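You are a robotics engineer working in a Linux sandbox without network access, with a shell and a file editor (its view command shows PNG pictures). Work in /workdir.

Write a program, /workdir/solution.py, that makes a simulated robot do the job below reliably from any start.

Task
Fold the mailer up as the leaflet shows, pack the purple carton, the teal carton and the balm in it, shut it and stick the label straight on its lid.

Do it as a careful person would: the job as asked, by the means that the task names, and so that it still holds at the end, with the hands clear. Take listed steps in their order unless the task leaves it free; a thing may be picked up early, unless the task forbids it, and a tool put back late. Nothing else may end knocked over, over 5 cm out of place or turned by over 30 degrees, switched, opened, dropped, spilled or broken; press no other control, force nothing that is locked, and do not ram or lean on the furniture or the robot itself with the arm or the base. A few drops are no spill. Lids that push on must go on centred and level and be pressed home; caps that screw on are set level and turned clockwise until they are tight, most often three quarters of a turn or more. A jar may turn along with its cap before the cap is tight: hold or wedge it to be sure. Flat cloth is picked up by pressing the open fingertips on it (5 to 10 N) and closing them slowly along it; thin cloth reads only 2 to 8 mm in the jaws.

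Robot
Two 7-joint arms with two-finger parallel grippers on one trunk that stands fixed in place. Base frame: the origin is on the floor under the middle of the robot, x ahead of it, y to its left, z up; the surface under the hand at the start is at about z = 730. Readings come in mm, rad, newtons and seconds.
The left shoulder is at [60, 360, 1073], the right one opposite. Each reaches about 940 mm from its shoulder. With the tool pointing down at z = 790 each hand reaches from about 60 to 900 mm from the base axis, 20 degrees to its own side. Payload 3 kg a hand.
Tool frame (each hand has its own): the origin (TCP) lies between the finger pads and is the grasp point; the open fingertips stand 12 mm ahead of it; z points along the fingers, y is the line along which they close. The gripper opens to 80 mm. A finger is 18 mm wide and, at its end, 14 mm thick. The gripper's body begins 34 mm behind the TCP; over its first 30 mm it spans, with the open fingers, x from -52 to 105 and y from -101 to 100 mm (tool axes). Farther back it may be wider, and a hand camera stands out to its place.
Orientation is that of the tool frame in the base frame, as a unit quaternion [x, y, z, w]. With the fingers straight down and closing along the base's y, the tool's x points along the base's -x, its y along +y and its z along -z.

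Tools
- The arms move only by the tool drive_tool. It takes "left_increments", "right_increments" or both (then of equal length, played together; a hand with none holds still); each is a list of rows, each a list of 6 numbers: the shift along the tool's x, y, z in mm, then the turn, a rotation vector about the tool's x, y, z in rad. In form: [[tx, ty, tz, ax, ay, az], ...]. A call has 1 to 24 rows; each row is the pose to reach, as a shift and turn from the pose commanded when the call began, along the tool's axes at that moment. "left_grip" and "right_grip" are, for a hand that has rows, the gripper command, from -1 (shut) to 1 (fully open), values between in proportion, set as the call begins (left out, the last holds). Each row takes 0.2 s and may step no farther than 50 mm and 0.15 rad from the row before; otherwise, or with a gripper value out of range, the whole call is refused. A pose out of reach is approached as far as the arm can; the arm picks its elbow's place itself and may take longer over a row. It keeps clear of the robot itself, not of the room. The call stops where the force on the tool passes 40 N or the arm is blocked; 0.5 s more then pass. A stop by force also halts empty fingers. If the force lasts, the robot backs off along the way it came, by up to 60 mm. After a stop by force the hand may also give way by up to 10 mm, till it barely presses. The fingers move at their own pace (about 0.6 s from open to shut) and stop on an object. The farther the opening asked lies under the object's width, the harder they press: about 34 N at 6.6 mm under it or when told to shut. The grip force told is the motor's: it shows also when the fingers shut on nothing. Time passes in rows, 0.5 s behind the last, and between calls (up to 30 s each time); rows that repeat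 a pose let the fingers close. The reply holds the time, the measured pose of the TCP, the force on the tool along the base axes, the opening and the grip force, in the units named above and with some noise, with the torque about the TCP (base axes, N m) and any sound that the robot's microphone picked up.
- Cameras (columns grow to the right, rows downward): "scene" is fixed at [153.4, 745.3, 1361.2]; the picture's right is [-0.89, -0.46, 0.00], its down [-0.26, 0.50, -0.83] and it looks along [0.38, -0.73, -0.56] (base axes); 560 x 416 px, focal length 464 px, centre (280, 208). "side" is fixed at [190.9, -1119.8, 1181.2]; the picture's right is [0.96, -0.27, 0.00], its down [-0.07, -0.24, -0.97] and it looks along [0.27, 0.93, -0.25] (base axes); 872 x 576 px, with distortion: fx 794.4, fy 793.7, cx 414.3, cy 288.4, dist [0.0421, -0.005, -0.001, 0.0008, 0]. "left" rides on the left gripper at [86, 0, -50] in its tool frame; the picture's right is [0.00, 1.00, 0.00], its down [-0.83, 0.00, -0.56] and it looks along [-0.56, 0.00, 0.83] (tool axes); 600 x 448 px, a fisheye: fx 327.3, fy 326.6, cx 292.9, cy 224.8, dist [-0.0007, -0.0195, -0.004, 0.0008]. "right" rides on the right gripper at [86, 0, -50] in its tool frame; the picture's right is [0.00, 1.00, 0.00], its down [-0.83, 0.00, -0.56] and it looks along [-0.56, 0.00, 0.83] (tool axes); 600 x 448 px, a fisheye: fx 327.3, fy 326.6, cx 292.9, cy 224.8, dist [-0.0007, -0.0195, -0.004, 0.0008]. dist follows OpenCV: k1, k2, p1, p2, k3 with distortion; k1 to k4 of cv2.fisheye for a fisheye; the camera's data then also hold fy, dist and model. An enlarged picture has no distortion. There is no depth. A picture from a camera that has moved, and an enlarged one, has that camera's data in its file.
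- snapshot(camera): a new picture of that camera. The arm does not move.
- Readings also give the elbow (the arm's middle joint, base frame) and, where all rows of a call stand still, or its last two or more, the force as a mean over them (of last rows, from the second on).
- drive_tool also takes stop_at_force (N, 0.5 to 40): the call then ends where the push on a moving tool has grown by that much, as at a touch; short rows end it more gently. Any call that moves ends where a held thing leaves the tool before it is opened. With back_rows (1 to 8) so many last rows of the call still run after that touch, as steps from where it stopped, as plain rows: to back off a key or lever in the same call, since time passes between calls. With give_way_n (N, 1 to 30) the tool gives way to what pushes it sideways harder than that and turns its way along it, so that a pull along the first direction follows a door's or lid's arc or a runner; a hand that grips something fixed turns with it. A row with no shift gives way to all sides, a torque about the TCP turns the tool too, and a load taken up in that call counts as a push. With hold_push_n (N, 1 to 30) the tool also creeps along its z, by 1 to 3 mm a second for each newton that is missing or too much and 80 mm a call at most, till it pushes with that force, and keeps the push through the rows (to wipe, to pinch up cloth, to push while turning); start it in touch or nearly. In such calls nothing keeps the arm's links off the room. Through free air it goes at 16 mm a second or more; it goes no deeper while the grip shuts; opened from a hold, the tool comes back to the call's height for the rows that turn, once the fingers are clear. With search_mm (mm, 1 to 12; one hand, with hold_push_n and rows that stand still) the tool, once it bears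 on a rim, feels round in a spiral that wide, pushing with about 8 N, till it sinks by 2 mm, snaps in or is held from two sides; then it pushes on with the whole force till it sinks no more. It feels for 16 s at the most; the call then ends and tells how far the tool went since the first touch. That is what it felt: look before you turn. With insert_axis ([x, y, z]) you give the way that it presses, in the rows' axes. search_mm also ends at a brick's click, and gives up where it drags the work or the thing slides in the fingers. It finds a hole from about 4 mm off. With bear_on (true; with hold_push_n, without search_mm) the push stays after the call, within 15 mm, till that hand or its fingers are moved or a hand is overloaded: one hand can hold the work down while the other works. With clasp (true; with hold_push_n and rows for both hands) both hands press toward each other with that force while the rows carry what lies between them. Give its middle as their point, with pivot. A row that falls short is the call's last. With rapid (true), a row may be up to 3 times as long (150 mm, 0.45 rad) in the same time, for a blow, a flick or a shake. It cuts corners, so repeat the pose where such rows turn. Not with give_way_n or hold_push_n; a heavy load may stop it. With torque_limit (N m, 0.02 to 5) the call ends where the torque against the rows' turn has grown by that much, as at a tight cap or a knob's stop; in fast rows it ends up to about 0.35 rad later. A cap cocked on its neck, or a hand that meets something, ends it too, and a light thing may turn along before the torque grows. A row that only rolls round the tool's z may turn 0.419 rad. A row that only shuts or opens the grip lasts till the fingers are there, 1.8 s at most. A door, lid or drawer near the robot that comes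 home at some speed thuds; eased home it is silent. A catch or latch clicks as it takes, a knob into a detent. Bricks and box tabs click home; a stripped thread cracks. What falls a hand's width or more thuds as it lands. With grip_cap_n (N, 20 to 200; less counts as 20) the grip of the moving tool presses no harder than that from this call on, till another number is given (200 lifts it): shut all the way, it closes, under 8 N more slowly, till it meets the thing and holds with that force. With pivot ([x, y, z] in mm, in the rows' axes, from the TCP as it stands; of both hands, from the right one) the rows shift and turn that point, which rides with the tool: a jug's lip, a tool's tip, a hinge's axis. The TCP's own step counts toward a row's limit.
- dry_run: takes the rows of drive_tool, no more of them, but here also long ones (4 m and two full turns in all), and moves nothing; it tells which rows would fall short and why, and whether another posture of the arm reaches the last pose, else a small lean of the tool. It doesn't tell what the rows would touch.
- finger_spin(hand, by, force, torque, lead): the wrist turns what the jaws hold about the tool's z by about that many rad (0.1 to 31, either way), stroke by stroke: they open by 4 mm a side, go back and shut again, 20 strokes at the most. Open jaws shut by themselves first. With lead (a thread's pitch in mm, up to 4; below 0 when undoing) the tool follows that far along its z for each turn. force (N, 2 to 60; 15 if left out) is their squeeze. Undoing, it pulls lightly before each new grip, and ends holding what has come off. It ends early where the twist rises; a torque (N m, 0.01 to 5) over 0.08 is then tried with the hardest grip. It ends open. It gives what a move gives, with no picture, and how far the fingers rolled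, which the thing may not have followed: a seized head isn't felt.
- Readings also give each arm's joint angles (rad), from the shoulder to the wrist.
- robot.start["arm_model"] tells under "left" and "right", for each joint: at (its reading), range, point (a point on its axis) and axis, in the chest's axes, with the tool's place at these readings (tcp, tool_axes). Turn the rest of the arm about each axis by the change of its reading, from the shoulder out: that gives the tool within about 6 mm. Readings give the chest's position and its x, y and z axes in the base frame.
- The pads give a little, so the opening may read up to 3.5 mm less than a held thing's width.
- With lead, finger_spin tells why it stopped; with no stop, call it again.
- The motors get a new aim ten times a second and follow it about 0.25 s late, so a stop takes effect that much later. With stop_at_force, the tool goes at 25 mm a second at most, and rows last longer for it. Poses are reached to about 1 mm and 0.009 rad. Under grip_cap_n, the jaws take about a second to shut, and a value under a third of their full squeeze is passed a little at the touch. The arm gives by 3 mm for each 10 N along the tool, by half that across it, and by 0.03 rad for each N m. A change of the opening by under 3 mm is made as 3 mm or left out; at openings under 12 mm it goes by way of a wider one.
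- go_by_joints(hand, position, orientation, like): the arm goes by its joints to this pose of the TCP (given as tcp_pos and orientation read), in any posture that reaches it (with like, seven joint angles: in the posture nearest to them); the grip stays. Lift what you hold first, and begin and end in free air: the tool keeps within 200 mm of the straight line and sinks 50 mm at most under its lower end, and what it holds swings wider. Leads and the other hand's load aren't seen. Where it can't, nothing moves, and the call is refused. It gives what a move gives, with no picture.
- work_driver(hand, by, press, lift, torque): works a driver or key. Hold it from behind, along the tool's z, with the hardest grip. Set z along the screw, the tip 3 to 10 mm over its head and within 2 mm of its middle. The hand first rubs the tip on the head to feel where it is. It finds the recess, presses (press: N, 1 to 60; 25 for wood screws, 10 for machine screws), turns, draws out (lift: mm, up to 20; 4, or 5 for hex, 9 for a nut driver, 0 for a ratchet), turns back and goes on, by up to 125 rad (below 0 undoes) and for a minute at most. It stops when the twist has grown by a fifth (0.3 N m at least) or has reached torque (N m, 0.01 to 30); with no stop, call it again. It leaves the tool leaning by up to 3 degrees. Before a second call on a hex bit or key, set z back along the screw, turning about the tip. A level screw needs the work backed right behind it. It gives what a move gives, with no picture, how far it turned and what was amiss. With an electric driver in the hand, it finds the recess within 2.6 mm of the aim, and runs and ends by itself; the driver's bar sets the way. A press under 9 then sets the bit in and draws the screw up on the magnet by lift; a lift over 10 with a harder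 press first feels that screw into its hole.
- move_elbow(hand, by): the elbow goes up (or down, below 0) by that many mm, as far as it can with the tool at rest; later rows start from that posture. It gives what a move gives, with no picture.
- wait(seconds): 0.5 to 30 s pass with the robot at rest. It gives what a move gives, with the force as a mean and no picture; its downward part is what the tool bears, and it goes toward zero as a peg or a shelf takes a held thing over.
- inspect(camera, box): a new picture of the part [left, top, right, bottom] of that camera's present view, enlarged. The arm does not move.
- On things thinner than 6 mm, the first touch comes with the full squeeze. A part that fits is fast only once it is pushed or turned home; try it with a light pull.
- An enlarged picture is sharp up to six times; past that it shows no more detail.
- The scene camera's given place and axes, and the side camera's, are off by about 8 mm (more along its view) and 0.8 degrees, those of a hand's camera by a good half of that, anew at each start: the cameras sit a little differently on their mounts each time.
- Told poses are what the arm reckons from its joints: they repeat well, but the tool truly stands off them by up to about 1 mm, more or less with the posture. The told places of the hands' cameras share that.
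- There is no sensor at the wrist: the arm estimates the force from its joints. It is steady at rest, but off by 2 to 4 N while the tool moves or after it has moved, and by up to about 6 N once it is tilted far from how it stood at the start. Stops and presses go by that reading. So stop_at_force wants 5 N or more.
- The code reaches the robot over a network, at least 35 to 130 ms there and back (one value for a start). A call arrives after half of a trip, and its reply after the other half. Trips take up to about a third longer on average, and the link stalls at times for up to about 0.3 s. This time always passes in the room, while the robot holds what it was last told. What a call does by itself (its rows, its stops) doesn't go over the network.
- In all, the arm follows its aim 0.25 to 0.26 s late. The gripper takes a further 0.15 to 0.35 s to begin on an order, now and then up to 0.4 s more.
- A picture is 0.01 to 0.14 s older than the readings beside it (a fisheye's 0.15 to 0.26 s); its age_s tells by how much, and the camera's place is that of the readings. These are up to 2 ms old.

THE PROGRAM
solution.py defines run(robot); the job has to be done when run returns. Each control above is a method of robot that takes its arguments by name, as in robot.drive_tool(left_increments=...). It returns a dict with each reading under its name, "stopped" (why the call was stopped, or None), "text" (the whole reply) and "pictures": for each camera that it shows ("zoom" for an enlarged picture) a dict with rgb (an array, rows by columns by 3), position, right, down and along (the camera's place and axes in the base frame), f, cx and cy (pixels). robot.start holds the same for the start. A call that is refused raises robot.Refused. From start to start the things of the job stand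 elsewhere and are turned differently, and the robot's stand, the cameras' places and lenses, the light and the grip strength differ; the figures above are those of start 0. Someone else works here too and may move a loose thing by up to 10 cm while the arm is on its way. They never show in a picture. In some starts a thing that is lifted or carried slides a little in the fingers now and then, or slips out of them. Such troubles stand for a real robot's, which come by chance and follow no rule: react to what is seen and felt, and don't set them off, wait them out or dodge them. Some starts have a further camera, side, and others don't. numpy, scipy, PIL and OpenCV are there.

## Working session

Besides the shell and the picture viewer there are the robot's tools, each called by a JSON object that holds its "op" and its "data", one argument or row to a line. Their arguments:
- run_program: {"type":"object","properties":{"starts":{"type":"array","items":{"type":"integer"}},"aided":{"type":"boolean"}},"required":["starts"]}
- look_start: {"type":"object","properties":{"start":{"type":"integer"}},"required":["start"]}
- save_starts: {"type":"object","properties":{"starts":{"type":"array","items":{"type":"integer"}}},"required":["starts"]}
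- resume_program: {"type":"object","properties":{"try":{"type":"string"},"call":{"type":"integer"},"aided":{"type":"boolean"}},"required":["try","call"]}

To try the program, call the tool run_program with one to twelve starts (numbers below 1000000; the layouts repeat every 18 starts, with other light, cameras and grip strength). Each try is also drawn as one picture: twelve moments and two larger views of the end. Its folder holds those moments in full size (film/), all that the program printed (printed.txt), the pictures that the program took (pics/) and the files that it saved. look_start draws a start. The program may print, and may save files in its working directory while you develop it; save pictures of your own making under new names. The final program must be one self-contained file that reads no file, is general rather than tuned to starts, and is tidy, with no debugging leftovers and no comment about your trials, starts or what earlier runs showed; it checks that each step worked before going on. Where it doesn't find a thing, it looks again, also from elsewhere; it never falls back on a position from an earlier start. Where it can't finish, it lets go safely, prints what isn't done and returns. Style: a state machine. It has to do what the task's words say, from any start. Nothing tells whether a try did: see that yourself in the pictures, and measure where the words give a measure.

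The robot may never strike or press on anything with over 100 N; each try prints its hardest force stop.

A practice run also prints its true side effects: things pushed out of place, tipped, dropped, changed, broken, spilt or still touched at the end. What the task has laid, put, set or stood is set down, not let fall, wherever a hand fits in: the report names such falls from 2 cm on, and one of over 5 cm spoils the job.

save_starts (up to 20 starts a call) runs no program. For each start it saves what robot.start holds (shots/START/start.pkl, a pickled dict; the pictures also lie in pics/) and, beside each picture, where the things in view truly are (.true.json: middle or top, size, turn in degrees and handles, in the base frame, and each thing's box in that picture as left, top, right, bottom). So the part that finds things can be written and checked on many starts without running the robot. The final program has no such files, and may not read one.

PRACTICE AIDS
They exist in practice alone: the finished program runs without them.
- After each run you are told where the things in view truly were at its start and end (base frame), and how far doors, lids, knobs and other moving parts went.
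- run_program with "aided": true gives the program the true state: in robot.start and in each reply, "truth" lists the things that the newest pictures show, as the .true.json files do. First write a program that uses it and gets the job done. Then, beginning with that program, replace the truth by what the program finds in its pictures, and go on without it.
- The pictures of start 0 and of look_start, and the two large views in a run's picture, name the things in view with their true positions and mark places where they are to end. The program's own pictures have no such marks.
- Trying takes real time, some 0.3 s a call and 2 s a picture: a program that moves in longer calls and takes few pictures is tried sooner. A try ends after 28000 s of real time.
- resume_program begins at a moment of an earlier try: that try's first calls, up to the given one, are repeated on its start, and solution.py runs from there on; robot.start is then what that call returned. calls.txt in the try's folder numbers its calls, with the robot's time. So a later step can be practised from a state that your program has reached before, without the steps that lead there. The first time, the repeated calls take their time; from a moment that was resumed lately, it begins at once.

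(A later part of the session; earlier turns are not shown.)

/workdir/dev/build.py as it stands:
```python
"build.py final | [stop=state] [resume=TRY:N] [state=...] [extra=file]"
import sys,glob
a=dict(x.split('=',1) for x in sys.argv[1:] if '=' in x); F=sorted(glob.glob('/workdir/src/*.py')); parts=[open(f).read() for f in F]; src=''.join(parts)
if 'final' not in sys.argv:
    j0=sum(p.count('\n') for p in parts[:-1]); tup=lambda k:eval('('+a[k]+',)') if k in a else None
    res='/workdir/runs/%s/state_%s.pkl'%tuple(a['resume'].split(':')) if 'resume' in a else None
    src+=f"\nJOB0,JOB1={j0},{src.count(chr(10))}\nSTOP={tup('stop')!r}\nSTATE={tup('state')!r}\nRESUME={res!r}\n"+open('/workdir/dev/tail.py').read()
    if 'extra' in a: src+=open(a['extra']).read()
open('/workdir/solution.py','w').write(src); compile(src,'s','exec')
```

{"op": "resume_program", "data": {
  "try": "125_start237",
  "call": 564,
  "aided": true
}}

```text
start 237: the program ran to its end; ended at 987 s after 49 calls; force stops 0; side effects: none; picture: runs/126_start237/film.png
truly, at the start (base frame, mm): mailer middle [537.0, 90.0, 732.0], turned -95.0 degrees; purple carton middle [654.0, -221.0, 749.0], turned 93.0 degrees; mailer inside top [541.0, 89.0, 733.0], turned -95.0 degrees; teal carton middle [711.0, -220.0, 749.0], turned 91.0 degrees; balm middle [767.0, -219.0, 747.0], turned 88.0 degrees; label middle [420.0, -307.0, 805.0], turned -84.0 degrees; label feeder middle [457.0, -303.0, 767.0], turned -84.0 degrees; mailer left back ear middle [640.0, 203.0, 732.0], turned to -0.0 degrees (shut 90.0, open 0.0); mailer left lid wing middle [732.0, 182.0, 731.0], turned to 0.0 degrees (shut 90.0, open 0.0); mailer left outer wall middle [550.0, 219.0, 732.0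], turned to 0.3 degrees (shut 90.0, open 0.0); mailer left wall top middle [553.0, 254.0, 732.0], turned to 0.8 degrees (shut 90.0, open 0.0); mailer left inner wall middle [556.0, 288.0, 733.0], turned to 0.7 degrees (shut 90.0, open 0.0); mailer right inner wall middle [518.0, -109.0, 732.0], turned to 0.0 degrees (shut 90.0, open 0.0); swatch stick middle [624.0, -468.0, 748.0], turned 89.0 degrees; mailer back wall middle [630.0, 81.0, 732.0], turned to -0.0 degrees (shut 90.0, open 0.0); pink towel middle [616.0, 383.0, 753.0], its own corners [[664.0, 473.0, 733.0], [552.0, 399.0, 733.0], [580.0, 251.0, 748.0], [775.0, 394.0, 733.0]], 30% lying open
truly, at the end (base frame, mm): mailer middle [453.0, 122.0, 731.0], turned -90.0 degrees; label middle [455.0, 105.0, 794.0], turned -90.0 degrees; mailer right wall top middle [452.0, 27.0, 795.0], turned to 80.7 degrees (shut 90.0, open 0.0); mailer left wall top middle [454.0, 217.0, 795.0], turned to 82.0 degrees (shut 90.0, open 0.0); mailer right outer wall middle [452.0, 23.0, 763.0], turned to 89.6 degrees (shut 90.0, open 0.0); mailer left lid wing middle [454.0, 209.0, 769.0], turned to 89.7 degrees (shut 90.0, open 0.0); mailer right lid wing middle [453.0, 37.0, 769.0], turned to 95.6 degrees (shut 90.0, open 0.0); mailer left outer wall middle [454.0, 220.0, 763.0], turned to 89.6 degrees (shut 90.0, open 0.0); mailer right inner wall middle [452.0, 30.0, 765.0], turned to 98.5 degrees (shut 90.0, open 0.0); mailer left inner wall middle [454.0, 213.0, 764.0], turned to 97.3 degrees (shut 90.0, open 0.0); mailer lid middle [454.0, 122.0, 792.0], turned to 91.5 degrees (shut 90.0, open 0.0); pink towel middle [623.0, 407.0, 755.0], its own corners [[664.0, 473.0, 733.0], [548.0, 415.0, 732.0], [629.0,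 392.0, 799.0], [775.0, 392.0, 733.0]], 24% lying open; mailer back wall middle [514.0, 121.0, 763.0], turned to 90.7 degrees (shut 90.0, open 0.0); label feeder middle [457.0, -303.0, 767.0], turned -84.0 degrees; mailer front wall middle [391.0, 122.0, 763.0], turned to 89.4 degrees (shut 90.0, open 0.0); goods board middle [711.0, -220.0, 733.0], turned 91.0 degrees
truly, parts that move: mailer left back ear turns from 90 (shut) to 0 (open) degrees: -0 at the start, -9.3 to 140 on the way, 89.6 at the end; mailer left lid wing turns from 90 (shut) to 0 (open) degrees: 0 at the start, 0 to 170.8 on the way, 89.7 at the end; mailer left outer wall turns from 90 (shut) to 0 (open) degrees: 0.3 at the start, -0.6 to 90.4 on the way, 89.6 at the end; mailer left wall top turns from 90 (shut) to 0 (open) degrees: 0.8 at the start, -0.2 to 98.4 on the way, 82 at the end; mailer left inner wall turns from 90 (shut) to 0 (open) degrees: 0.7 at the start, 0 to 104.4 on the way, 97.3 at the end; mailer right inner wall turns from 90 (shut) to 0 (open) degrees: 0 at the start, 0 to 111 on the way, 98.5 at the end; mailer back wall turns from 90 (shut) to 0 (open) degrees: -0 at the start, -0 to 139.3 on the way, 90.7 at the end; mailer right front ear turns from 90 (shut) to 0 (open) degrees: -0 at the start, -18.4 to 137.2 on the way, 89.5 at the end
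```

```bash
cd /workdir && cat runs/126_start237/log.txt | cut -c1-200; head -24 runs/126_start237/moves.txt | cut -c1-170
```

```text
[564 915s/1409] lay_label
   see 574 [453.8 121.6 -0.5] s0.92 d0.4 err[-1.2 -0.4 -0.5]
   see 590 [451.6 122.0 -0.5] s0.94 d0.4 err[-1.4 0.0 -0.5]
[590 959s/1520] press_label
   stuck True [2.0 -17.5] 1.0
[606 980s/1549] check
   see 611 [451.4 121.7 -0.4] s0.94 d0.4 err[-1.6 -0.3 -0.4] lbe=82/90
   stuck True [2.0 -17.0] 0.0
   label [3.7 -16.7 64.0] turn 0.3856078999729107 2 [792.0, 796.0]
   towel [] [[623.0, 407.0, 755.0]]
END [613 987s/1557]
565 916 lay_label 810  R[120 -210 215] F[1 -1 -1] w79.7
566 917 pictures 94 
569 920 withdraw 117  L[38 200 260] F[1 1 1] w0.3 R[42 -200 261] F[1 1 -1] w79.7
570 922 withdraw 120  L[38 200 260] F[2 0 2] w0.3 q[0.03, -0.24, 0.06, 2.53, 0.02, 0.85, -1.32]
571 923 withdraw 120  R[42 -201 261] F[1 0 0] w79.7 q[0.08, -0.01, 0.5, 2.27, 0.01, 0.88, -0.83]
572 924 pictures 94 
575 928 confirm 175  L[0 -11 200] F[3 1 4] w0.3 R[120 -210 215] F[2 -1 0] w79.7
576 932 lay_label 813  L[-4 -10 225] F[2 1 2] w0.3 q[0.73, -0.18, -0.23, 2.66, -2.01, 0.27, 0.78]
577 934 lay_label 814  L[-4 -10 134] F[2 2 4] w0.3
578 938 lay_label 815  L[-28 -10 77] F[3 2 4] w0.3
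579 941 lay_label 816  R[18 -6 80] F[0 0 -1] w0.0
580 942 lay_label 817  R[18 -6 72] F[-3 -2 8] w0.0
581 944 lay_label 819  L[-22 -10 81] F[2 1 3] w16.3
582 947 lay_label 820  L[-55 -10 83] F[3 1 3] w16.3
583 949 lay_label 821  L[-55 -10 215] F[4 2 2] w16.3
584 953 lay_label 822  R[121 -209 215] F[2 -1 -2] w0.0
585 955 withdraw 117  L[38 199 260] F[2 0 1] w80.1 R[42 -200 260] F[2 -1 0] w79.7
586 957 withdraw 120  L[38 200 260] F[0 0 1] w80.1 q[0.03, -0.24, 0.06, 2.53, 0.02, 0.85, -1.32]
587 958 withdraw 120  R[41 -200 260] F[2 -1 0] w79.7 q[0.07, -0.01, 0.51, 2.27, 0.0, 0.88, -0.82]
588 959 pictures 94 
   rect [453.4 104.6 0.5] 0.32
591 964 press_label 836  R[38 -16 103] F[2 -1 0] w17.7
592 966 press_label 838  R[38 -16 71] F[1 -2 -1] w17.7
593 967 press_label 839  R[38 -16 66] F[0 -3 11] w18.0
```

View /workdir/runs/126_start237/film.png

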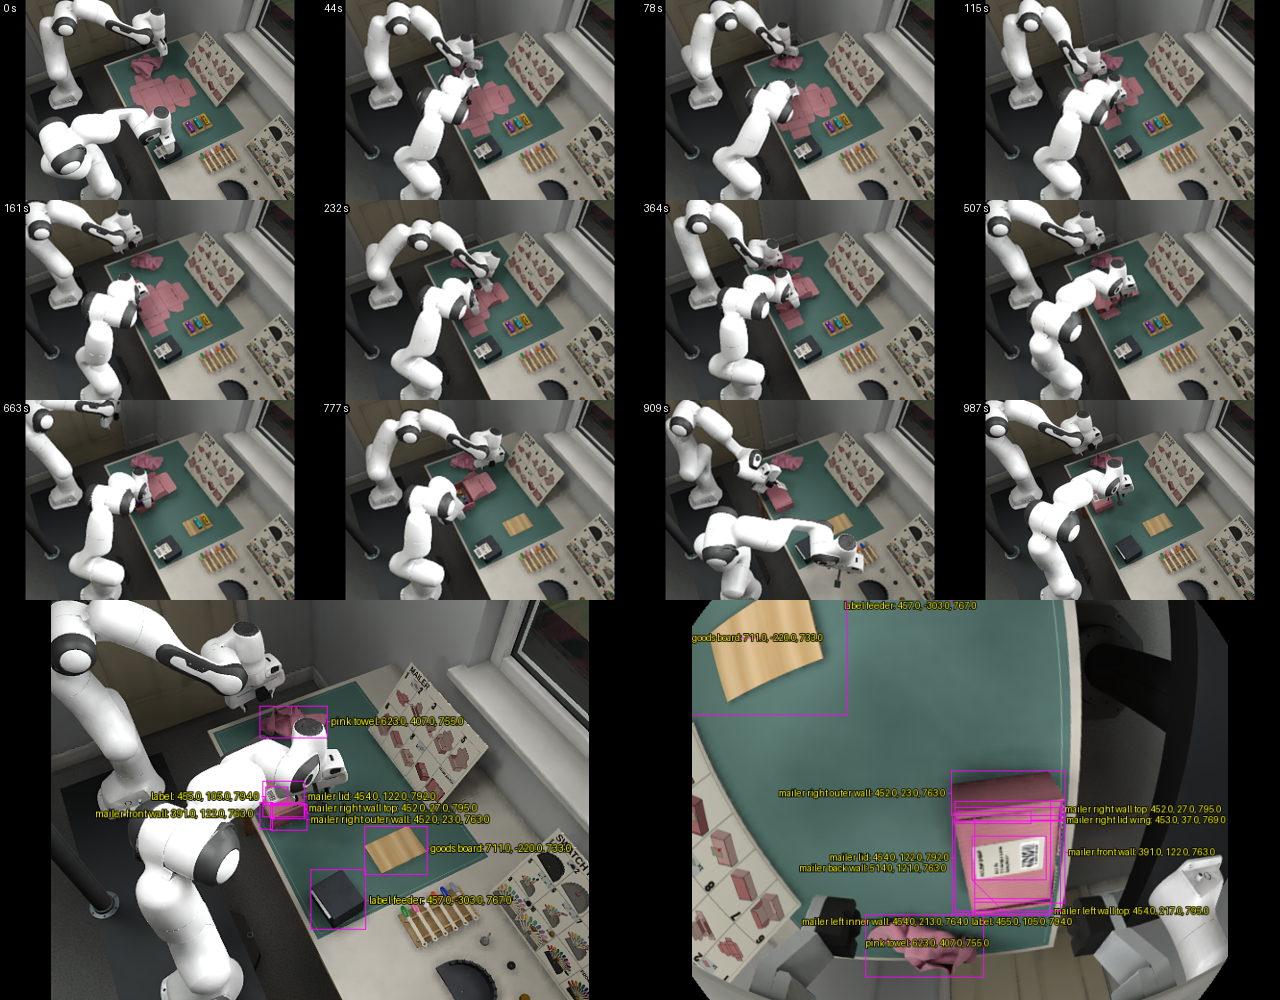

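```bash
cd /workdir; grep -l "left the tool" runs/*/moves.txt keep/*/moves.txt 2>/dev/null; grep -h "left the tool\|heard" runs/1[12]*/moves.txt | sed 's/.*w[0-9.]* //' | sort | uniq -c | sort -rn | head; grep -c "^\[.*\] pick" runs/12[0-5]*/log.txt | tr '\n' ' '; grep -h "packed" runs/12[25]*/log.txt | cut -c1-100 | head -40; df -h /workdir | tail -1
```

```text
runs/078_start14/moves.txt
runs/080_start4/moves.txt
runs/089_start5/moves.txt
runs/097_start5/moves.txt
runs/118_start119/moves.txt
runs/119_start163/moves.txt
runs/120_start172/moves.txt
runs/122_start232/moves.txt
keep/080_start4/moves.txt
keep/089_start5/moves.txt
keep/097_start5/moves.txt
     68 heard: click, click
      4 the measured one
      1 heard: thud
runs/120_start165/log.txt:6 runs/120_start167/log.txt:6 runs/120_start168/log.txt:6 runs/120_start171/log.txt:7 runs/120_start172/log.txt:8 runs/120_start175/log.txt:6 runs/120_start191/log.txt:6 runs/120_start193/log.txt:6 runs/121_start167/log.txt:0 runs/122_start216/log.txt:7 runs/122_start217/log.txt:6 runs/122_start218/log.txt:6 runs/122_start220/log.txt:7 runs/122_start221/log.txt:6 runs/122_start223/log.txt:6 runs/122_start224/log.txt:6 runs/122_start228/log.txt:6 runs/122_start230/log.txt:6 runs/122_start231/log.txt:6 runs/122_start232/log.txt:0 runs/122_start233/log.txt:7 runs/123_start232/log.txt:0 runs/124_start232/log.txt:0 runs/125_start10/log.txt:6 runs/125_start217/log.txt:6 runs/125_start232/log.txt:6 runs/125_start237/log.txt:6 runs/125_start240/log.txt:6 runs/125_start243/log.txt:7 runs/125_start244/log.txt:6 runs/125_start247/log.txt:6    packed purple carton True None
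   packed teal carton True None
   packed balm True None
   packed purple carton True None
   packed teal carton True None
   packed balm True None
   packed purple carton True None
   packed teal carton True None
   packed balm True None
   packed purple carton True None
   packed teal carton True None
   packed balm True None
   packed purple carton True None
   packed teal carton True None
   packed balm True None
   packed purple carton True None
   packed teal carton True None
   packed balm True None
   packed purple carton True None
   packed teal carton True None
   packed balm True None
   packed purple carton True None
   packed teal carton True None
   packed balm True None
   packed purple carton True None
   packed teal carton True None
   packed balm True None
   packed purple carton True None
   packed teal carton True None
   packed balm True None
   packed purple carton True None
   packed teal carton True None
   packed balm True None
   packed purple carton True (array([1.2, -43.2, 16.0]), -179.0, 0)
   packed teal carton True (array([0.4, -1.2, 16.0]), -180.0, 0)
   packed balm True (array([0.7, 42.8, 14.0]), -180.0, 0)
   packed purple carton True (array([0.6, -42.9, 16.0]), 0.0, 0)
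   packed teal carton True (array([0.3, 0.5, 16.0]), 0.0, 0)
   packed balm True (array([-0.6, 43.5, 14.0]), 1.0, 0)
   packed purple carton True (array([2.7, -42.4, 16.0]), 179.0, 0)
/dev/vda        252G   11G   72G  13% /
```

```bash
cd /workdir && for r in 119_start163 120_start172; do grep -B3 -A8 "left the tool" runs/$r/moves.txt | cut -c1-220; grep -A3 "pick\|lay_in" runs/$r/log.txt | cut -c1-170 | head -40; done
```

```text
386 635 pick 585  R[236 -398 42] F[0 0 0] w42.0
387 636 pick 586  R[236 -399 16] F[0 0 1] w42.0
388 638 pick 587  R[236 -399 17] F[-1 0 1] w24.9
389 641 lay_in 599  R[10 -165 111] F[1 -1 -2] w19.2 heard: thud stopped in row 17 (right hand): the held thing left the tool; the commanded pose is now the measured one
392 643 release 44  R[10 -165 110] F[1 -1 -1] w30.4
393 644 release 48  R[9 -164 188] F[-1 1 -2] w30.4
394 648 withdraw 105  L[40 201 261] F[0 0 0] w79.9 R[40 -200 260] F[-1 1 -1] w79.8
395 649 withdraw 108  R[40 -200 260] F[-1 1 -1] w79.8 q[0.74, -0.02, -0.17, 2.28, -0.0, 0.87, -0.83]
396 650 pictures 82 
399 653 lay_in 604  R[39 -198 260] F[0 1 -1] w33.3
400 654 lay_in 605  R[39 -199 330] F[0 0 -2] w33.3
401 657 stand_by 113  L[26 446 308] F[1 0 0] w79.9
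[325 549s/903] make_room shutting pick 0
   see 338 [453.5 115.4 -0.1] s0.87 d0.4 err[-0.5 0.4 -0.1]
[338 563s/923] pick 0
[348 581s/939] lay_in 0
[356 592s/954] pick 0
   packed purple carton True (array([2.5, -42.4, 16.0]), 0.0, 0)
[359 595s/957] pick 1
[368 610s/971] lay_in 1
[376 620s/986] pick 1
   packed teal carton True (array([1.5, -1.4, 16.0]), 0.0, 0)
[379 623s/989] pick 2
[388 638s/1001] lay_in 2
   ! 389 lay_in 599 heard: thud stopped in row 17 (right hand): the held thing left the tool; the commanded pose is now the measured one
   shot 391
lay_in: the arm was stopped: stopped in row 17 (right hand): the held thing left the tool; the commanded pose is now the measured one
   see 398 [453.8 113.8 0.0] s0.86 d0.4 err[-0.2 0.8 0.0]
[398 650s/1015] lay_in 2
[400 654s/1017] pick 2
   packed balm False (array([19.2, -175.8, 11.0]), 4.0, 0)
[428 703s/1062] lay_in 2
[436 712s/1075] pick 2
   packed balm True (array([2.2, 43.2, 14.0]), 0.0, 0)
[439 715s/1077] crease_tuck
   see 444 [453.9 113.6 0.0] s0.90 d0.4 err[-0.1 0.6 0.0]
387 633 pick 601  R[146 -180 42] F[0 0 0] w42.1
388 634 pick 602  R[146 -180 17] F[0 1 0] w42.1
389 636 pick 603  R[146 -181 17] F[0 1 0] w25.0
390 638 lay_in 615  R[84 -174 110] F[1 0 0] w6.5 stopped in row 9 (right hand): the held thing left the tool; the commanded pose is now the measured one
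393 639 release 44  R[84 -174 110] F[0 0 0] w29.4
394 641 release 48  R[84 -173 188] F[-1 1 0] w29.4
395 643 withdraw 105  L[40 200 260] F[-1 -1 4] w80.1 R[40 -200 260] F[0 1 1] w80.1
396 644 withdraw 108  R[40 -200 260] F[0 1 1] w80.1 q[0.64, 0.1, 0.03, 2.14, -0.01, 0.9, -0.73]
397 645 pictures 82 
400 648 lay_in 620  R[40 -199 260] F[-1 1 0] w35.1
401 649 lay_in 621  R[40 -200 331] F[0 0 0] w32.0
402 651 stand_by 113  L[22 380 308] F[-1 0 3] w80.1
[326 544s/898] make_room shutting pick 0
   see 339 [458.1 181.0 0.0] s0.95 d0.5 err[-0.9 1.0 0.0]
[339 559s/921] pick 0
[349 577s/937] lay_in 0
[357 588s/952] pick 0
   packed purple carton True (array([2.9, -43.0, 16.0]), -180.0, 0)
[360 591s/955] pick 1
[369 606s/969] lay_in 1
[377 617s/986] pick 1
   packed teal carton True (array([1.9, 0.0, 16.0]), -180.0, 0)
[380 620s/989] pick 2
[389 636s/1004] lay_in 2
   ! 390 lay_in 615 stopped in row 9 (right hand): the held thing left the tool; the commanded pose is now the measured one
   shot 392
lay_in: the arm was stopped: stopped in row 9 (right hand): the held thing left the tool; the commanded pose is now the measured one
   see 399 [457.8 179.9 0.1] s0.96 d0.4 err[-1.2 -0.1 0.1]
[399 645s/1016] lay_in 2
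[401 649s/1020] pick 2
   packed balm False (array([98.8, -169.1, 14.0]), -115.0, 14)
   see 436 [455.8 192.9 -0.2] s0.93 d0.4 err[-1.2 -0.1 -0.2]
[436 702s/1077] pick 2
   packed balm False (array([101.7, -181.7, 14.0]), -115.0, 14)
[461 746s/1115] lay_in 2
[469 758s/1130] pick 2
   packed balm True (array([3.1, 39.1, 14.0]), 180.0, 0)
[472 760s/1133] make_room shutting crease_tuck
   see 486 [458.6 178.7 0.0] s0.93 d0.5 err[-1.4 0.7 0.0]
```

```bash
cd /workdir && cp -r src bak/src_127 && python dev/build.py && grep -n "^STOP\|^STATE\|^RESUME" solution.py && grep -c "_Fit" solution.py
```

```text
1958:STOP=None
1959:STATE=None
1960:RESUME=None
0
```

{"op": "run_program", "data": {
  "starts": [263,257,255,265,252,254,256,259,260,264,266,269],
  "aided": true
}}

```text
start 263: the program ran to its end; ended at 1073 s after 703 calls; force stops 0; side effects: none; picture: runs/127_start263/film.png
truly, at the start (base frame, mm): mailer middle [455.0, 212.0, 732.0], turned -98.0 degrees; purple carton middle [692.0, -166.0, 749.0], turned -89.0 degrees; mailer inside top [459.0, 212.0, 733.0], turned -98.0 degrees; teal carton middle [635.0, -164.0, 749.0], turned -91.0 degrees; balm middle [579.0, -163.0, 747.0], turned -94.0 degrees; label middle [354.0, -224.0, 805.0], turned -71.0 degrees; mailer left lid wing middle [653.0, 297.0, 732.0], turned to -0.0 degrees (shut 90.0, open 0.0); mailer left back ear middle [562.0, 321.0, 732.0], turned to -0.0 degrees (shut 90.0, open 0.0); swatch stick middle [592.0, -368.0, 748.0], turned 91.0 degrees; swatch stick middle [629.0, -368.0, 748.0], turned 89.0 degrees; swatch stick middle [558.0, -368.0, 748.0], turned 90.0 degrees; mailer lid middle [638.0, 188.0, 732.0], turned to 0.0 degrees (shut 90.0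, open 0.0); swatch stick middle [663.0, -368.0, 748.0], turned 90.0 degrees; mailer back wall middle [547.0, 200.0, 732.0], turned to -0.2 degrees (shut 90.0, open 0.0); swatch stick middle [524.0, -368.0, 748.0], turned 89.0 degrees; stick rest middle [610.0, -370.0, 737.0], turned -90.0 degrees
truly, at the end (base frame, mm): mailer middle [450.0, 116.0, 731.0], turned -90.0 degrees; label middle [453.0, 99.0, 794.0], turned -90.0 degrees; mailer left wall top middle [449.0, 211.0, 795.0], turned to 82.1 degrees (shut 90.0, open 0.0); mailer right wall top middle [450.0, 20.0, 795.0], turned to 80.5 degrees (shut 90.0, open 0.0); mailer left lid wing middle [450.0, 203.0, 769.0], turned to 89.4 degrees (shut 90.0, open 0.0); mailer left outer wall middle [449.0, 214.0, 763.0], turned to 89.6 degrees (shut 90.0, open 0.0); mailer right outer wall middle [450.0, 17.0, 763.0], turned to 89.6 degrees (shut 90.0, open 0.0); mailer right lid wing middle [451.0, 30.0, 769.0], turned to 94.6 degrees (shut 90.0, open 0.0); mailer left inner wall middle [449.0, 207.0, 764.0], turned to 97.1 degrees (shut 90.0, open 0.0); mailer right inner wall middle [450.0, 24.0, 765.0], turned to 98.7 degrees (shut 90.0, open 0.0); label feeder middle [390.0, -211.0, 767.0], turned -71.0 degrees; mailer lid middle [451.0, 116.0, 792.0], turned to 91.5 degrees (shut 90.0, open 0.0); pink towel middle [515.0, 494.0, 754.0], its own corners [[557.0, 580.0, 733.0], [430.0, 453.0, 733.0], [562.0, 502.0, 787.0], [670.0, 513.0, 740.0]], 23% lying open; mailer back wall middle [511.0, 116.0, 763.0], turned to 90.7 degrees (shut 90.0, open 0.0); goods board middle [635.0, -164.0, 733.0], turned -91.0 degrees; mailer front wall middle [388.0, 115.0, 763.0], turned to 89.4 degrees (shut 90.0, open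 0.0)
truly, parts that move: mailer left lid wing turns from 90 (shut) to 0 (open) degrees: -0 at the start, -0 to 171.2 on the way, 89.4 at the end; mailer left back ear turns from 90 (shut) to 0 (open) degrees: -0 at the start, -8.4 to 139.9 on the way, 89.6 at the end; mailer lid turns from 90 (shut) to 0 (open) degrees: 0 at the start, -140 to 91.5 on the way, 91.5 at the end; mailer back wall turns from 90 (shut) to 0 (open) degrees: -0.2 at the start, -0.9 to 138.9 on the way, 90.7 at the end; mailer front wall turns from 90 (shut) to 0 (open) degrees: 0 at the start, 0 to 146.9 on the way, 89.4 at the end; mailer left front ear turns from 90 (shut) to 0 (open) degrees: -0 at the start, -12.3 to 136.2 on the way, 89.5 at the end; mailer left outer wall turns from 90 (shut) to 0 (open) degrees: 1.4 at the start, -1.9 to 90.4 on the way, 89.6 at the end; mailer right inner wall turns from 90 (shut) to 0 (open) degrees: 0.1 at the start, 0.1 to 110.2 on the way, 98.7 at the end

start 257: the program ran to its end; ended at 868 s after 527 calls; force stops 0; side effects: none; picture: runs/127_start257/film.png
truly, at the start (base frame, mm): mailer middle [439.0, 159.0, 731.0], turned -68.0 degrees; purple carton middle [555.0, -172.0, 749.0], turned 75.0 degrees; mailer inside top [442.0, 160.0, 733.0], turned -68.0 degrees; teal carton middle [610.0, -189.0, 749.0], turned 73.0 degrees; balm middle [663.0, -206.0, 747.0], turned 70.0 degrees; label middle [307.0, -256.0, 805.0], turned -74.0 degrees; mailer lid middle [610.0, 228.0, 731.0], turned to 0.0 degrees (shut 90.0, open 0.0); mailer back wall middle [525.0, 194.0, 731.0], turned to -0.0 degrees (shut 90.0, open 0.0); goods board middle [610.0, -189.0, 733.0], turned 73.0 degrees; swatch stick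 middle [629.0, -418.0, 748.0], turned 89.0 degrees; swatch stick middle [663.0, -418.0, 748.0], turned 90.0 degrees; swatch stick middle [592.0, -418.0, 748.0], turned 91.0 degrees; mailer tuck flap middle [691.0, 261.0, 731.0], turned to 0.0 degrees (shut 90.0, open 0.0); swatch stick middle [697.0, -418.0, 748.0], turned 91.0 degrees; mailer left lid wing middle [569.0, 331.0, 731.0], turned to 0.0 degrees (shut 90.0, open 0.0); mailer right lid wing middle [652.0, 126.0, 732.0], turned to 0.0 degrees (shut 90.0, open 0.0)
truly, at the end (base frame, mm): label middle [457.0, 96.0, 794.0], turned -90.0 degrees; mailer left wall top middle [454.0, 209.0, 795.0], turned to 81.7 degrees (shut 90.0, open 0.0); mailer right wall top middle [454.0, 19.0, 795.0], turned to 81.1 degrees (shut 90.0, open 0.0); mailer left lid wing middle [454.0, 201.0, 769.0], turned to 89.7 degrees (shut 90.0, open 0.0); mailer left outer wall middle [454.0, 213.0, 763.0], turned to 89.6 degrees (shut 90.0, open 0.0); mailer right outer wall middle [454.0, 16.0, 763.0], turned to 89.6 degrees (shut 90.0, open 0.0); mailer left inner wall middle [454.0, 206.0, 764.0], turned to 97.6 degrees (shut 90.0, open 0.0); mailer right lid wing middle [455.0, 29.0, 769.0], turned to 95.1 degrees (shut 90.0, open 0.0); mailer right inner wall middle [454.0, 23.0, 765.0], turned to 98.2 degrees (shut 90.0, open 0.0); pink towel middle [507.0, 435.0, 753.0], its own corners [[564.0, 523.0, 733.0], [452.0, 449.0, 732.0], [381.0, 381.0, 733.0], [675.0, 444.0, 733.0]], 30% lying open; mailer lid middle [455.0, 114.0, 792.0], turned to 91.5 degrees (shut 90.0, open 0.0); goods board middle [609.0, -189.0, 733.0], turned 73.0 degrees; mailer back wall middle [515.0, 114.0, 763.0], turned to 90.7 degrees (shut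 90.0, open 0.0); label feeder middle [344.0, -245.0, 767.0], turned -74.0 degrees; mailer tuck flap middle [395.0, 114.0, 762.0], turned to 88.1 degrees (shut 90.0, open 0.0); mailer front wall middle [392.0, 114.0, 763.0], turned to 89.4 degrees (shut 90.0, open 0.0)
truly, parts that move: mailer lid turns from 90 (shut) to 0 (open) degrees: 0 at the start, -140 to 91.5 on the way, 91.5 at the end; mailer back wall turns from 90 (shut) to 0 (open) degrees: -0 at the start, -0 to 139.2 on the way, 90.7 at the end; mailer tuck flap turns from 90 (shut) to 0 (open) degrees: 0 at the start, 0 to 126 on the way, 88.1 at the end; mailer left lid wing turns from 90 (shut) to 0 (open) degrees: 0 at the start, 0 to 171.4 on the way, 89.7 at the end; mailer right lid wing turns from 90 (shut) to 0 (open) degrees: 0 at the start, 0 to 170.6 on the way, 95.1 at the end; mailer left outer wall turns from 90 (shut) to 0 (open) degrees: 0 at the start, -0.9 to 90.4 on the way, 89.6 at the end; mailer left wall top turns from 90 (shut) to 0 (open) degrees: 0 at the start, -0.2 to 98.8 on the way, 81.7 at the end; mailer left inner wall turns from 90 (shut) to 0 (open) degrees: 0 at the start, 0 to 103.7 on the way, 97.6 at the end

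start 255: the program ran to its end; ended at 891 s after 553 calls; force stops 0; side effects: none; picture: runs/127_start255/film.png
truly, at the start (base frame, mm): mailer middle [537.0, 90.0, 732.0], turned -95.0 degrees; purple carton middle [654.0, -221.0, 749.0], turned 93.0 degrees; mailer inside top [541.0, 89.0, 733.0], turned -95.0 degrees; teal carton middle [711.0, -220.0, 749.0], turned 91.0 degrees; balm middle [767.0, -219.0, 747.0], turned 88.0 degrees; label middle [420.0, -307.0, 805.0], turned -84.0 degrees; label feeder middle [457.0, -303.0, 767.0], turned -84.0 degrees; mailer back wall middle [630.0, 81.0, 732.0], turned to -0.0 degrees (shut 90.0, open 0.0); mailer left outer wall middle [550.0, 219.0, 732.0], turned to 0.3 degrees (shut 90.0, open 0.0); mailer left back ear middle [640.0, 203.0, 732.0], turned to -0.0 degrees (shut 90.0, open 0.0); mailer front wall middle [445.0, 98.0, 732.0], turned to 0.0 degrees (shut 90.0, open 0.0); swatch stick middle [624.0, -468.0, 748.0], turned 89.0 degrees; mailer left wall top middle [553.0, 254.0, 732.0], turned to 0.8 degrees (shut 90.0, open 0.0); mailer left front ear middle [458.0, 220.0, 732.0], turned to 0.0 degrees (shut 90.0, open 0.0); swatch stick middle [658.0, -468.0, 748.0], turned 90.0 degrees; mailer lid middle [721.0, 72.0, 731.0], turned to 0.0 degrees (shut 90.0, open 0.0)
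truly, at the end (base frame, mm): mailer middle [458.0, 106.0, 731.0], turned -90.0 degrees; label middle [460.0, 90.0, 794.0], turned -90.0 degrees; mailer left wall top middle [459.0, 201.0, 795.0], turned to 82.5 degrees (shut 90.0, open 0.0); mailer right wall top middle [458.0, 11.0, 795.0], turned to 80.6 degrees (shut 90.0, open 0.0); mailer left lid wing middle [459.0, 193.0, 769.0], turned to 89.7 degrees (shut 90.0, open 0.0); mailer left outer wall middle [459.0, 205.0, 763.0], turned to 89.6 degrees (shut 90.0, open 0.0); mailer left inner wall middle [459.0, 198.0, 764.0], turned to 96.8 degrees (shut 90.0, open 0.0); mailer right outer wall middle [458.0, 8.0, 763.0], turned to 89.6 degrees (shut 90.0, open 0.0); mailer right lid wing middle [458.0, 21.0, 769.0], turned to 94.0 degrees (shut 90.0, open 0.0); mailer right inner wall middle [458.0, 15.0, 765.0], turned to 98.7 degrees (shut 90.0, open 0.0); mailer lid middle [459.0, 106.0, 792.0], turned to 91.5 degrees (shut 90.0, open 0.0); pink towel middle [637.0, 397.0, 752.0], its own corners [[666.0, 477.0, 733.0], [552.0, 402.0, 733.0], [693.0, 321.0, 762.0], [778.0, 391.0, 733.0]], 25% lying open; mailer back wall middle [519.0, 106.0, 763.0], turned to 90.7 degrees (shut 90.0, open 0.0); label feeder middle [457.0, -303.0, 767.0], turned -84.0 degrees; mailer front wall middle [396.0, 107.0, 763.0], turned to 89.4 degrees (shut 90.0, open 0.0); goods board middle [711.0, -220.0, 733.0], turned 91.0 degrees
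truly, parts that move: mailer back wall turns from 90 (shut) to 0 (open) degrees: -0 at the start, -0 to 139.1 on the way, 90.7 at the end; mailer left outer wall turns from 90 (shut) to 0 (open) degrees: 0.3 at the start, -0 to 90.4 on the way, 89.6 at the end; mailer left back ear turns from 90 (shut) to 0 (open) degrees: -0 at the start, -9 to 140.1 on the way, 89.6 at the end; mailer front wall turns from 90 (shut) to 0 (open) degrees: 0 at the start, 0 to 145.3 on the way, 89.4 at the end; mailer left wall top turns from 90 (shut) to 0 (open) degrees: 0.8 at the start, -0.2 to 98.8 on the way, 82.5 at the end; mailer left front ear turns from 90 (shut) to 0 (open) degrees: 0 at the start, -9.8 to 138.4 on the way, 89.5 at the end; mailer lid turns from 90 (shut) to 0 (open) degrees: 0 at the start, -140 to 91.5 on the way, 91.5 at the end; mailer right front ear turns from 90 (shut) to 0 (open) degrees: -0 at the start, -24.6 to 138.1 on the way, 89.5 at the end

start 265: the program ran to its end; ended at 1072 s after 710 calls; force stops 2, the hardest at 40 N; side effects: none; picture: runs/127_start265/film.png
truly, at the start (base frame, mm): mailer middle [452.0, 232.0, 732.0], turned -106.0 degrees; purple carton middle [698.0, -30.0, 749.0], turned -73.0 degrees; mailer inside top [455.0, 231.0, 733.0], turned -106.0 degrees; teal carton middle [643.0, -45.0, 749.0], turned -75.0 degrees; balm middle [589.0, -60.0, 747.0], turned -78.0 degrees; label middle [372.0, -163.0, 805.0], turned -83.0 degrees; mailer left back ear middle [574.0, 324.0, 732.0], turned to -0.0 degrees (shut 90.0, open 0.0); mailer left outer wall middle [488.0, 357.0, 732.0], turned to 1.0 degrees (shut 90.0, open 0.0); mailer left wall top middle [498.0, 390.0, 733.0],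 turned to 1.3 degrees (shut 90.0, open 0.0); mailer left lid wing middle [660.0, 286.0, 732.0], turned to -0.0 degrees (shut 90.0, open 0.0); mailer left inner wall middle [507.0, 423.0, 735.0], turned to 1.3 degrees (shut 90.0, open 0.0); mailer back wall middle [541.0, 206.0, 732.0], turned to -0.1 degrees (shut 90.0, open 0.0); pink towel middle [559.0, 535.0, 753.0], its own corners [[614.0, 623.0, 733.0], [502.0, 549.0, 732.0], [439.0, 488.0, 733.0], [725.0, 544.0, 733.0]], 30% lying open; mailer lid middle [629.0, 181.0, 732.0], turned to 0.1 degrees (shut 90.0, open 0.0); mailer left front ear middle [398.0, 375.0, 732.0], turned to -0.0 degrees (shut 90.0, open 0.0); swatch stick middle [608.0, -318.0, 748.0], turned 90.0 degrees
truly, at the end (base frame, mm): mailer middle [459.0, 199.0, 731.0], turned -90.0 degrees; purple carton middle [459.0, 154.0, 746.0], turned 177.0 degrees; mailer inside top [463.0, 199.0, 733.0], turned -90.0 degrees; teal carton middle [459.0, 203.0, 746.0], turned -180.0 degrees; balm middle [463.0, -15.0, 741.0], turned 178.0 degrees; label middle [372.0, -163.0, 805.0], turned -83.0 degrees; mailer right wall top middle [459.0, 104.0, 795.0], turned to 80.3 degrees (shut 90.0, open 0.0); mailer right lid wing middle [579.0, 115.0, 825.0], turned to 95.1 degrees (shut 90.0, open 0.0); mailer right outer wall middle [459.0, 101.0, 763.0], turned to 89.6 degrees (shut 90.0, open 0.0); mailer right inner wall middle [459.0, 108.0, 765.0], turned to 98.9 degrees (shut 90.0, open 0.0); mailer right back ear middle [494.0, 104.0, 762.0], turned to 89.5 degrees (shut 90.0, open 0.0); mailer right front ear middle [425.0, 104.0, 762.0], turned to 89.5 degrees (shut 90.0, open 0.0); label feeder middle [410.0, -158.0, 767.0], turned -83.0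 degrees; goods board middle [643.0, -45.0, 733.0], turned -75.0 degrees; mailer lid middle [581.0, 200.0, 801.0], turned to -82.4 degrees (shut 90.0, open 0.0); mailer back wall middle [521.0, 200.0, 763.0], turned to 89.0 degrees (shut 90.0, open 0.0)
truly, parts that move: mailer left back ear turns from 90 (shut) to 0 (open) degrees: -0 at the start, -6.7 to 140.2 on the way, 89.5 at the end; mailer left outer wall turns from 90 (shut) to 0 (open) degrees: 1 at the start, -0 to 90.4 on the way, 89.6 at the end; mailer left wall top turns from 90 (shut) to 0 (open) degrees: 1.3 at the start, -0.4 to 98.5 on the way, 81.6 at the end; mailer left lid wing turns from 90 (shut) to 0 (open) degrees: -0 at the start, -0 to 172 on the way, 89.9 at the end; mailer left inner wall turns from 90 (shut) to 0 (open) degrees: 1.3 at the start, 0.2 to 104.2 on the way, 97.7 at the end; mailer back wall turns from 90 (shut) to 0 (open) degrees: -0.1 at the start, -0.1 to 138 on the way, 89 at the end; mailer lid turns from 90 (shut) to 0 (open) degrees: 0.1 at the start, -140 to 0.1 on the way, -82.4 at the end; mailer left front ear turns from 90 (shut) to 0 (open) degrees: -0 at the start, -10.4 to 139.4 on the way, 89.5 at the end

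start 252: the program ran to its end; ended at 825 s after 508 calls; force stops 1, the hardest at 40 N; side effects: none; picture: runs/127_start252/film.png
truly, at the start (base frame, mm): mailer middle [529.0, 148.0, 731.0], turned -106.0 degrees; purple carton middle [774.0, -134.0, 749.0], turned -12.0 degrees; mailer inside top [533.0, 146.0, 733.0], turned -106.0 degrees; teal carton middle [760.0, -189.0, 749.0], turned -15.0 degrees; balm middle [746.0, -243.0, 747.0], turned -18.0 degrees; label middle [410.0, -187.0, 805.0], turned -76.0 degrees; label feeder middle [447.0, -178.0, 767.0], turned -76.0 degrees; mailer front wall middle [440.0, 174.0, 731.0], turned to 0.0 degrees (shut 90.0, open 0.0); mailer left outer wall middle [565.0, 272.0, 731.0], turned to 0.0 degrees (shut 90.0, open 0.0); mailer left front ear middle [475.0, 291.0, 731.0], turned to -0.0 degrees (shut 90.0, open 0.0); mailer left wall top middle [575.0, 306.0, 731.0], turned to 0.0 degrees (shut 90.0, open 0.0); mailer back wall middle [618.0, 121.0, 731.0], turned to -0.0 degrees (shut 90.0, open 0.0); mailer left back ear middle [651.0, 239.0, 731.0], turned to 0.0 degrees (shut 90.0, open 0.0); mailer left inner wall middle [585.0, 339.0, 731.0], turned to 0.0 degrees (shut 90.0, open 0.0); swatch stick middle [624.0, -368.0, 748.0], turned 89.0 degrees; mailer right front ear middle [406.0, 56.0, 731.0], turned to -0.0 degrees (shut 90.0, open 0.0)
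truly, at the end (base frame, mm): mailer middle [454.0, 123.0, 731.0], turned -90.0 degrees; label middle [455.0, 104.0, 794.0], turned -90.0 degrees; mailer left wall top middle [454.0, 218.0, 795.0], turned to 89.3 degrees (shut 90.0, open 0.0); mailer right wall top middle [453.0, 27.0, 795.0], turned to 84.4 degrees (shut 90.0, open 0.0); label feeder middle [447.0, -178.0, 767.0], turned -76.0 degrees; mailer left lid wing middle [455.0, 210.0, 769.0], turned to 89.7 degrees (shut 90.0, open 0.0); mailer left outer wall middle [454.0, 221.0, 763.0], turned to 89.6 degrees (shut 90.0, open 0.0); mailer right outer wall middle [453.0, 24.0, 763.0], turned to 89.6 degrees (shut 90.0, open 0.0); mailer right lid wing middle [454.0, 38.0, 769.0], turned to 95.6 degrees (shut 90.0, open 0.0); mailer left inner wall middle [454.0, 214.0, 764.0], turned to 90.0 degrees (shut 90.0, open 0.0); mailer right inner wall middle [453.0, 31.0, 764.0], turned to 94.9 degrees (shut 90.0, open 0.0); mailer lid middle [454.0, 123.0, 792.0], turned to 91.5 degrees (shut 90.0, open 0.0); mailer back wall middle [515.0, 122.0, 763.0], turned to 90.7 degrees (shut 90.0, open 0.0); pink towel middle [608.0, 485.0, 753.0], its own corners [[664.0, 573.0, 733.0], [552.0, 499.0, 732.0], [489.0, 439.0, 733.0], [775.0, 494.0, 733.0]], 30% lying open; mailer front wall middle [392.0, 123.0, 763.0], turned to 89.4 degrees (shut 90.0, open 0.0); goods board middle [760.0, -189.0, 733.0], turned -15.0 degrees
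truly, parts that move: mailer front wall turns from 90 (shut) to 0 (open) degrees: 0 at the start, 0 to 144.4 on the way, 89.4 at the end; mailer left outer wall turns from 90 (shut) to 0 (open) degrees: 0 at the start, -0.1 to 90.4 on the way, 89.6 at the end; mailer left front ear turns from 90 (shut) to 0 (open) degrees: -0 at the start, -8.2 to 137.9 on the way, 89.5 at the end; mailer left wall top turns from 90 (shut) to 0 (open) degrees: 0 at the start, -0.2 to 98.6 on the way, 89.3 at the end; mailer back wall turns from 90 (shut) to 0 (open) degrees: -0 at the start, -0 to 139.2 on the way, 90.7 at the end; mailer left back ear turns from 90 (shut) to 0 (open) degrees: 0 at the start, -9.1 to 139.8 on the way, 89.5 at the end; mailer left inner wall turns from 90 (shut) to 0 (open) degrees: 0 at the start, 0 to 107 on the way, 90 at the end; mailer right front ear turns from 90 (shut) to 0 (open) degrees: -0 at the start, -22.1 to 138.2 on the way, 89.5 at the end

start 254: the program ran to its end; ended at 814 s after 492 calls; force stops 0; side effects: none; picture: runs/127_start254/film.png
truly, at the start (base frame, mm): mailer middle [456.0, 146.0, 731.0], turned -96.0 degrees; purple carton middle [748.0, -180.0, 749.0], turned -102.0 degrees; mailer inside top [460.0, 145.0, 733.0], turned -96.0 degrees; teal carton middle [693.0, -166.0, 749.0], turned -105.0 degrees; balm middle [639.0, -152.0, 747.0], turned -108.0 degrees; label middle [453.0, -208.0, 805.0], turned -58.0 degrees; label feeder middle [486.0, -188.0, 767.0], turned -58.0 degrees; mailer back wall middle [548.0, 136.0, 731.0], turned to -0.0 degrees (shut 90.0, open 0.0); mailer lid middle [639.0, 127.0, 731.0], turned to -0.0 degrees (shut 90.0, open 0.0); mailer left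 lid wing middle [651.0, 237.0, 731.0], turned to 0.0 degrees (shut 90.0, open 0.0); mailer left back ear middle [559.0, 258.0, 731.0], turned to 0.0 degrees (shut 90.0, open 0.0); mailer right lid wing middle [629.0, 17.0, 731.0], turned to 0.0 degrees (shut 90.0, open 0.0); mailer tuck flap middle [727.0, 118.0, 731.0], turned to -0.0 degrees (shut 90.0, open 0.0); mailer right back ear middle [535.0, 15.0, 731.0], turned to 0.0 degrees (shut 90.0, open 0.0); mailer left outer wall middle [469.0, 275.0, 731.0], turned to 0.0 degrees (shut 90.0, open 0.0); swatch stick middle [624.0, -368.0, 748.0], turned 89.0 degrees
truly, at the end (base frame, mm): label middle [463.0, 117.0, 794.0], turned -89.0 degrees; mailer right wall top middle [462.0, 38.0, 795.0], turned to 85.7 degrees (shut 90.0, open 0.0); mailer left wall top middle [462.0, 229.0, 795.0], turned to 86.9 degrees (shut 90.0, open 0.0); mailer left lid wing middle [463.0, 221.0, 769.0], turned to 89.7 degrees (shut 90.0, open 0.0); mailer left outer wall middle [462.0, 232.0, 763.0], turned to 89.6 degrees (shut 90.0, open 0.0); mailer right outer wall middle [462.0, 35.0, 763.0], turned to 89.6 degrees (shut 90.0, open 0.0); mailer right lid wing middle [463.0, 49.0, 769.0], turned to 94.9 degrees (shut 90.0, open 0.0); label feeder middle [486.0, -188.0, 767.0], turned -58.0 degrees; mailer right inner wall middle [462.0, 42.0, 764.0], turned to 93.7 degrees (shut 90.0, open 0.0); mailer left inner wall middle [462.0, 225.0, 764.0], turned to 92.4 degrees (shut 90.0, open 0.0); mailer lid middle [463.0, 134.0, 792.0], turned to 91.5 degrees (shut 90.0, open 0.0); pink towel middle [608.0, 485.0, 753.0], its own corners [[664.0, 573.0, 733.0], [552.0, 499.0, 732.0], [489.0, 439.0, 733.0], [775.0, 494.0,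 733.0]], 30% lying open; mailer back wall middle [523.0, 134.0, 763.0], turned to 90.7 degrees (shut 90.0, open 0.0); mailer front wall middle [400.0, 134.0, 763.0], turned to 89.4 degrees (shut 90.0, open 0.0); goods board middle [693.0, -166.0, 733.0], turned -105.0 degrees; swatch stick middle [624.0, -368.0, 748.0], turned 89.0 degrees
truly, parts that move: mailer back wall turns from 90 (shut) to 0 (open) degrees: -0 at the start, -0 to 138.3 on the way, 90.7 at the end; mailer lid turns from 90 (shut) to 0 (open) degrees: -0 at the start, -140 to 91.5 on the way, 91.5 at the end; mailer left lid wing turns from 90 (shut) to 0 (open) degrees: 0 at the start, 0 to 172 on the way, 89.7 at the end; mailer left back ear turns from 90 (shut) to 0 (open) degrees: 0 at the start, -7.3 to 140 on the way, 89.6 at the end; mailer right lid wing turns from 90 (shut) to 0 (open) degrees: 0 at the start, 0 to 170.6 on the way, 94.9 at the end; mailer tuck flap turns from 90 (shut) to 0 (open) degrees: -0 at the start, -0 to 126.5 on the way, 88.1 at the end; mailer right back ear turns from 90 (shut) to 0 (open) degrees: 0 at the start, -7.3 to 139.9 on the way, 89.6 at the end; mailer left outer wall turns from 90 (shut) to 0 (open) degrees: 0 at the start, -0.7 to 90.4 on the way, 89.6 at the end

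start 256: the program ran to its end; ended at 1056 s after 686 calls; force stops 2, the hardest at 40 N; side effects: none; picture: runs/127_start256/film.png
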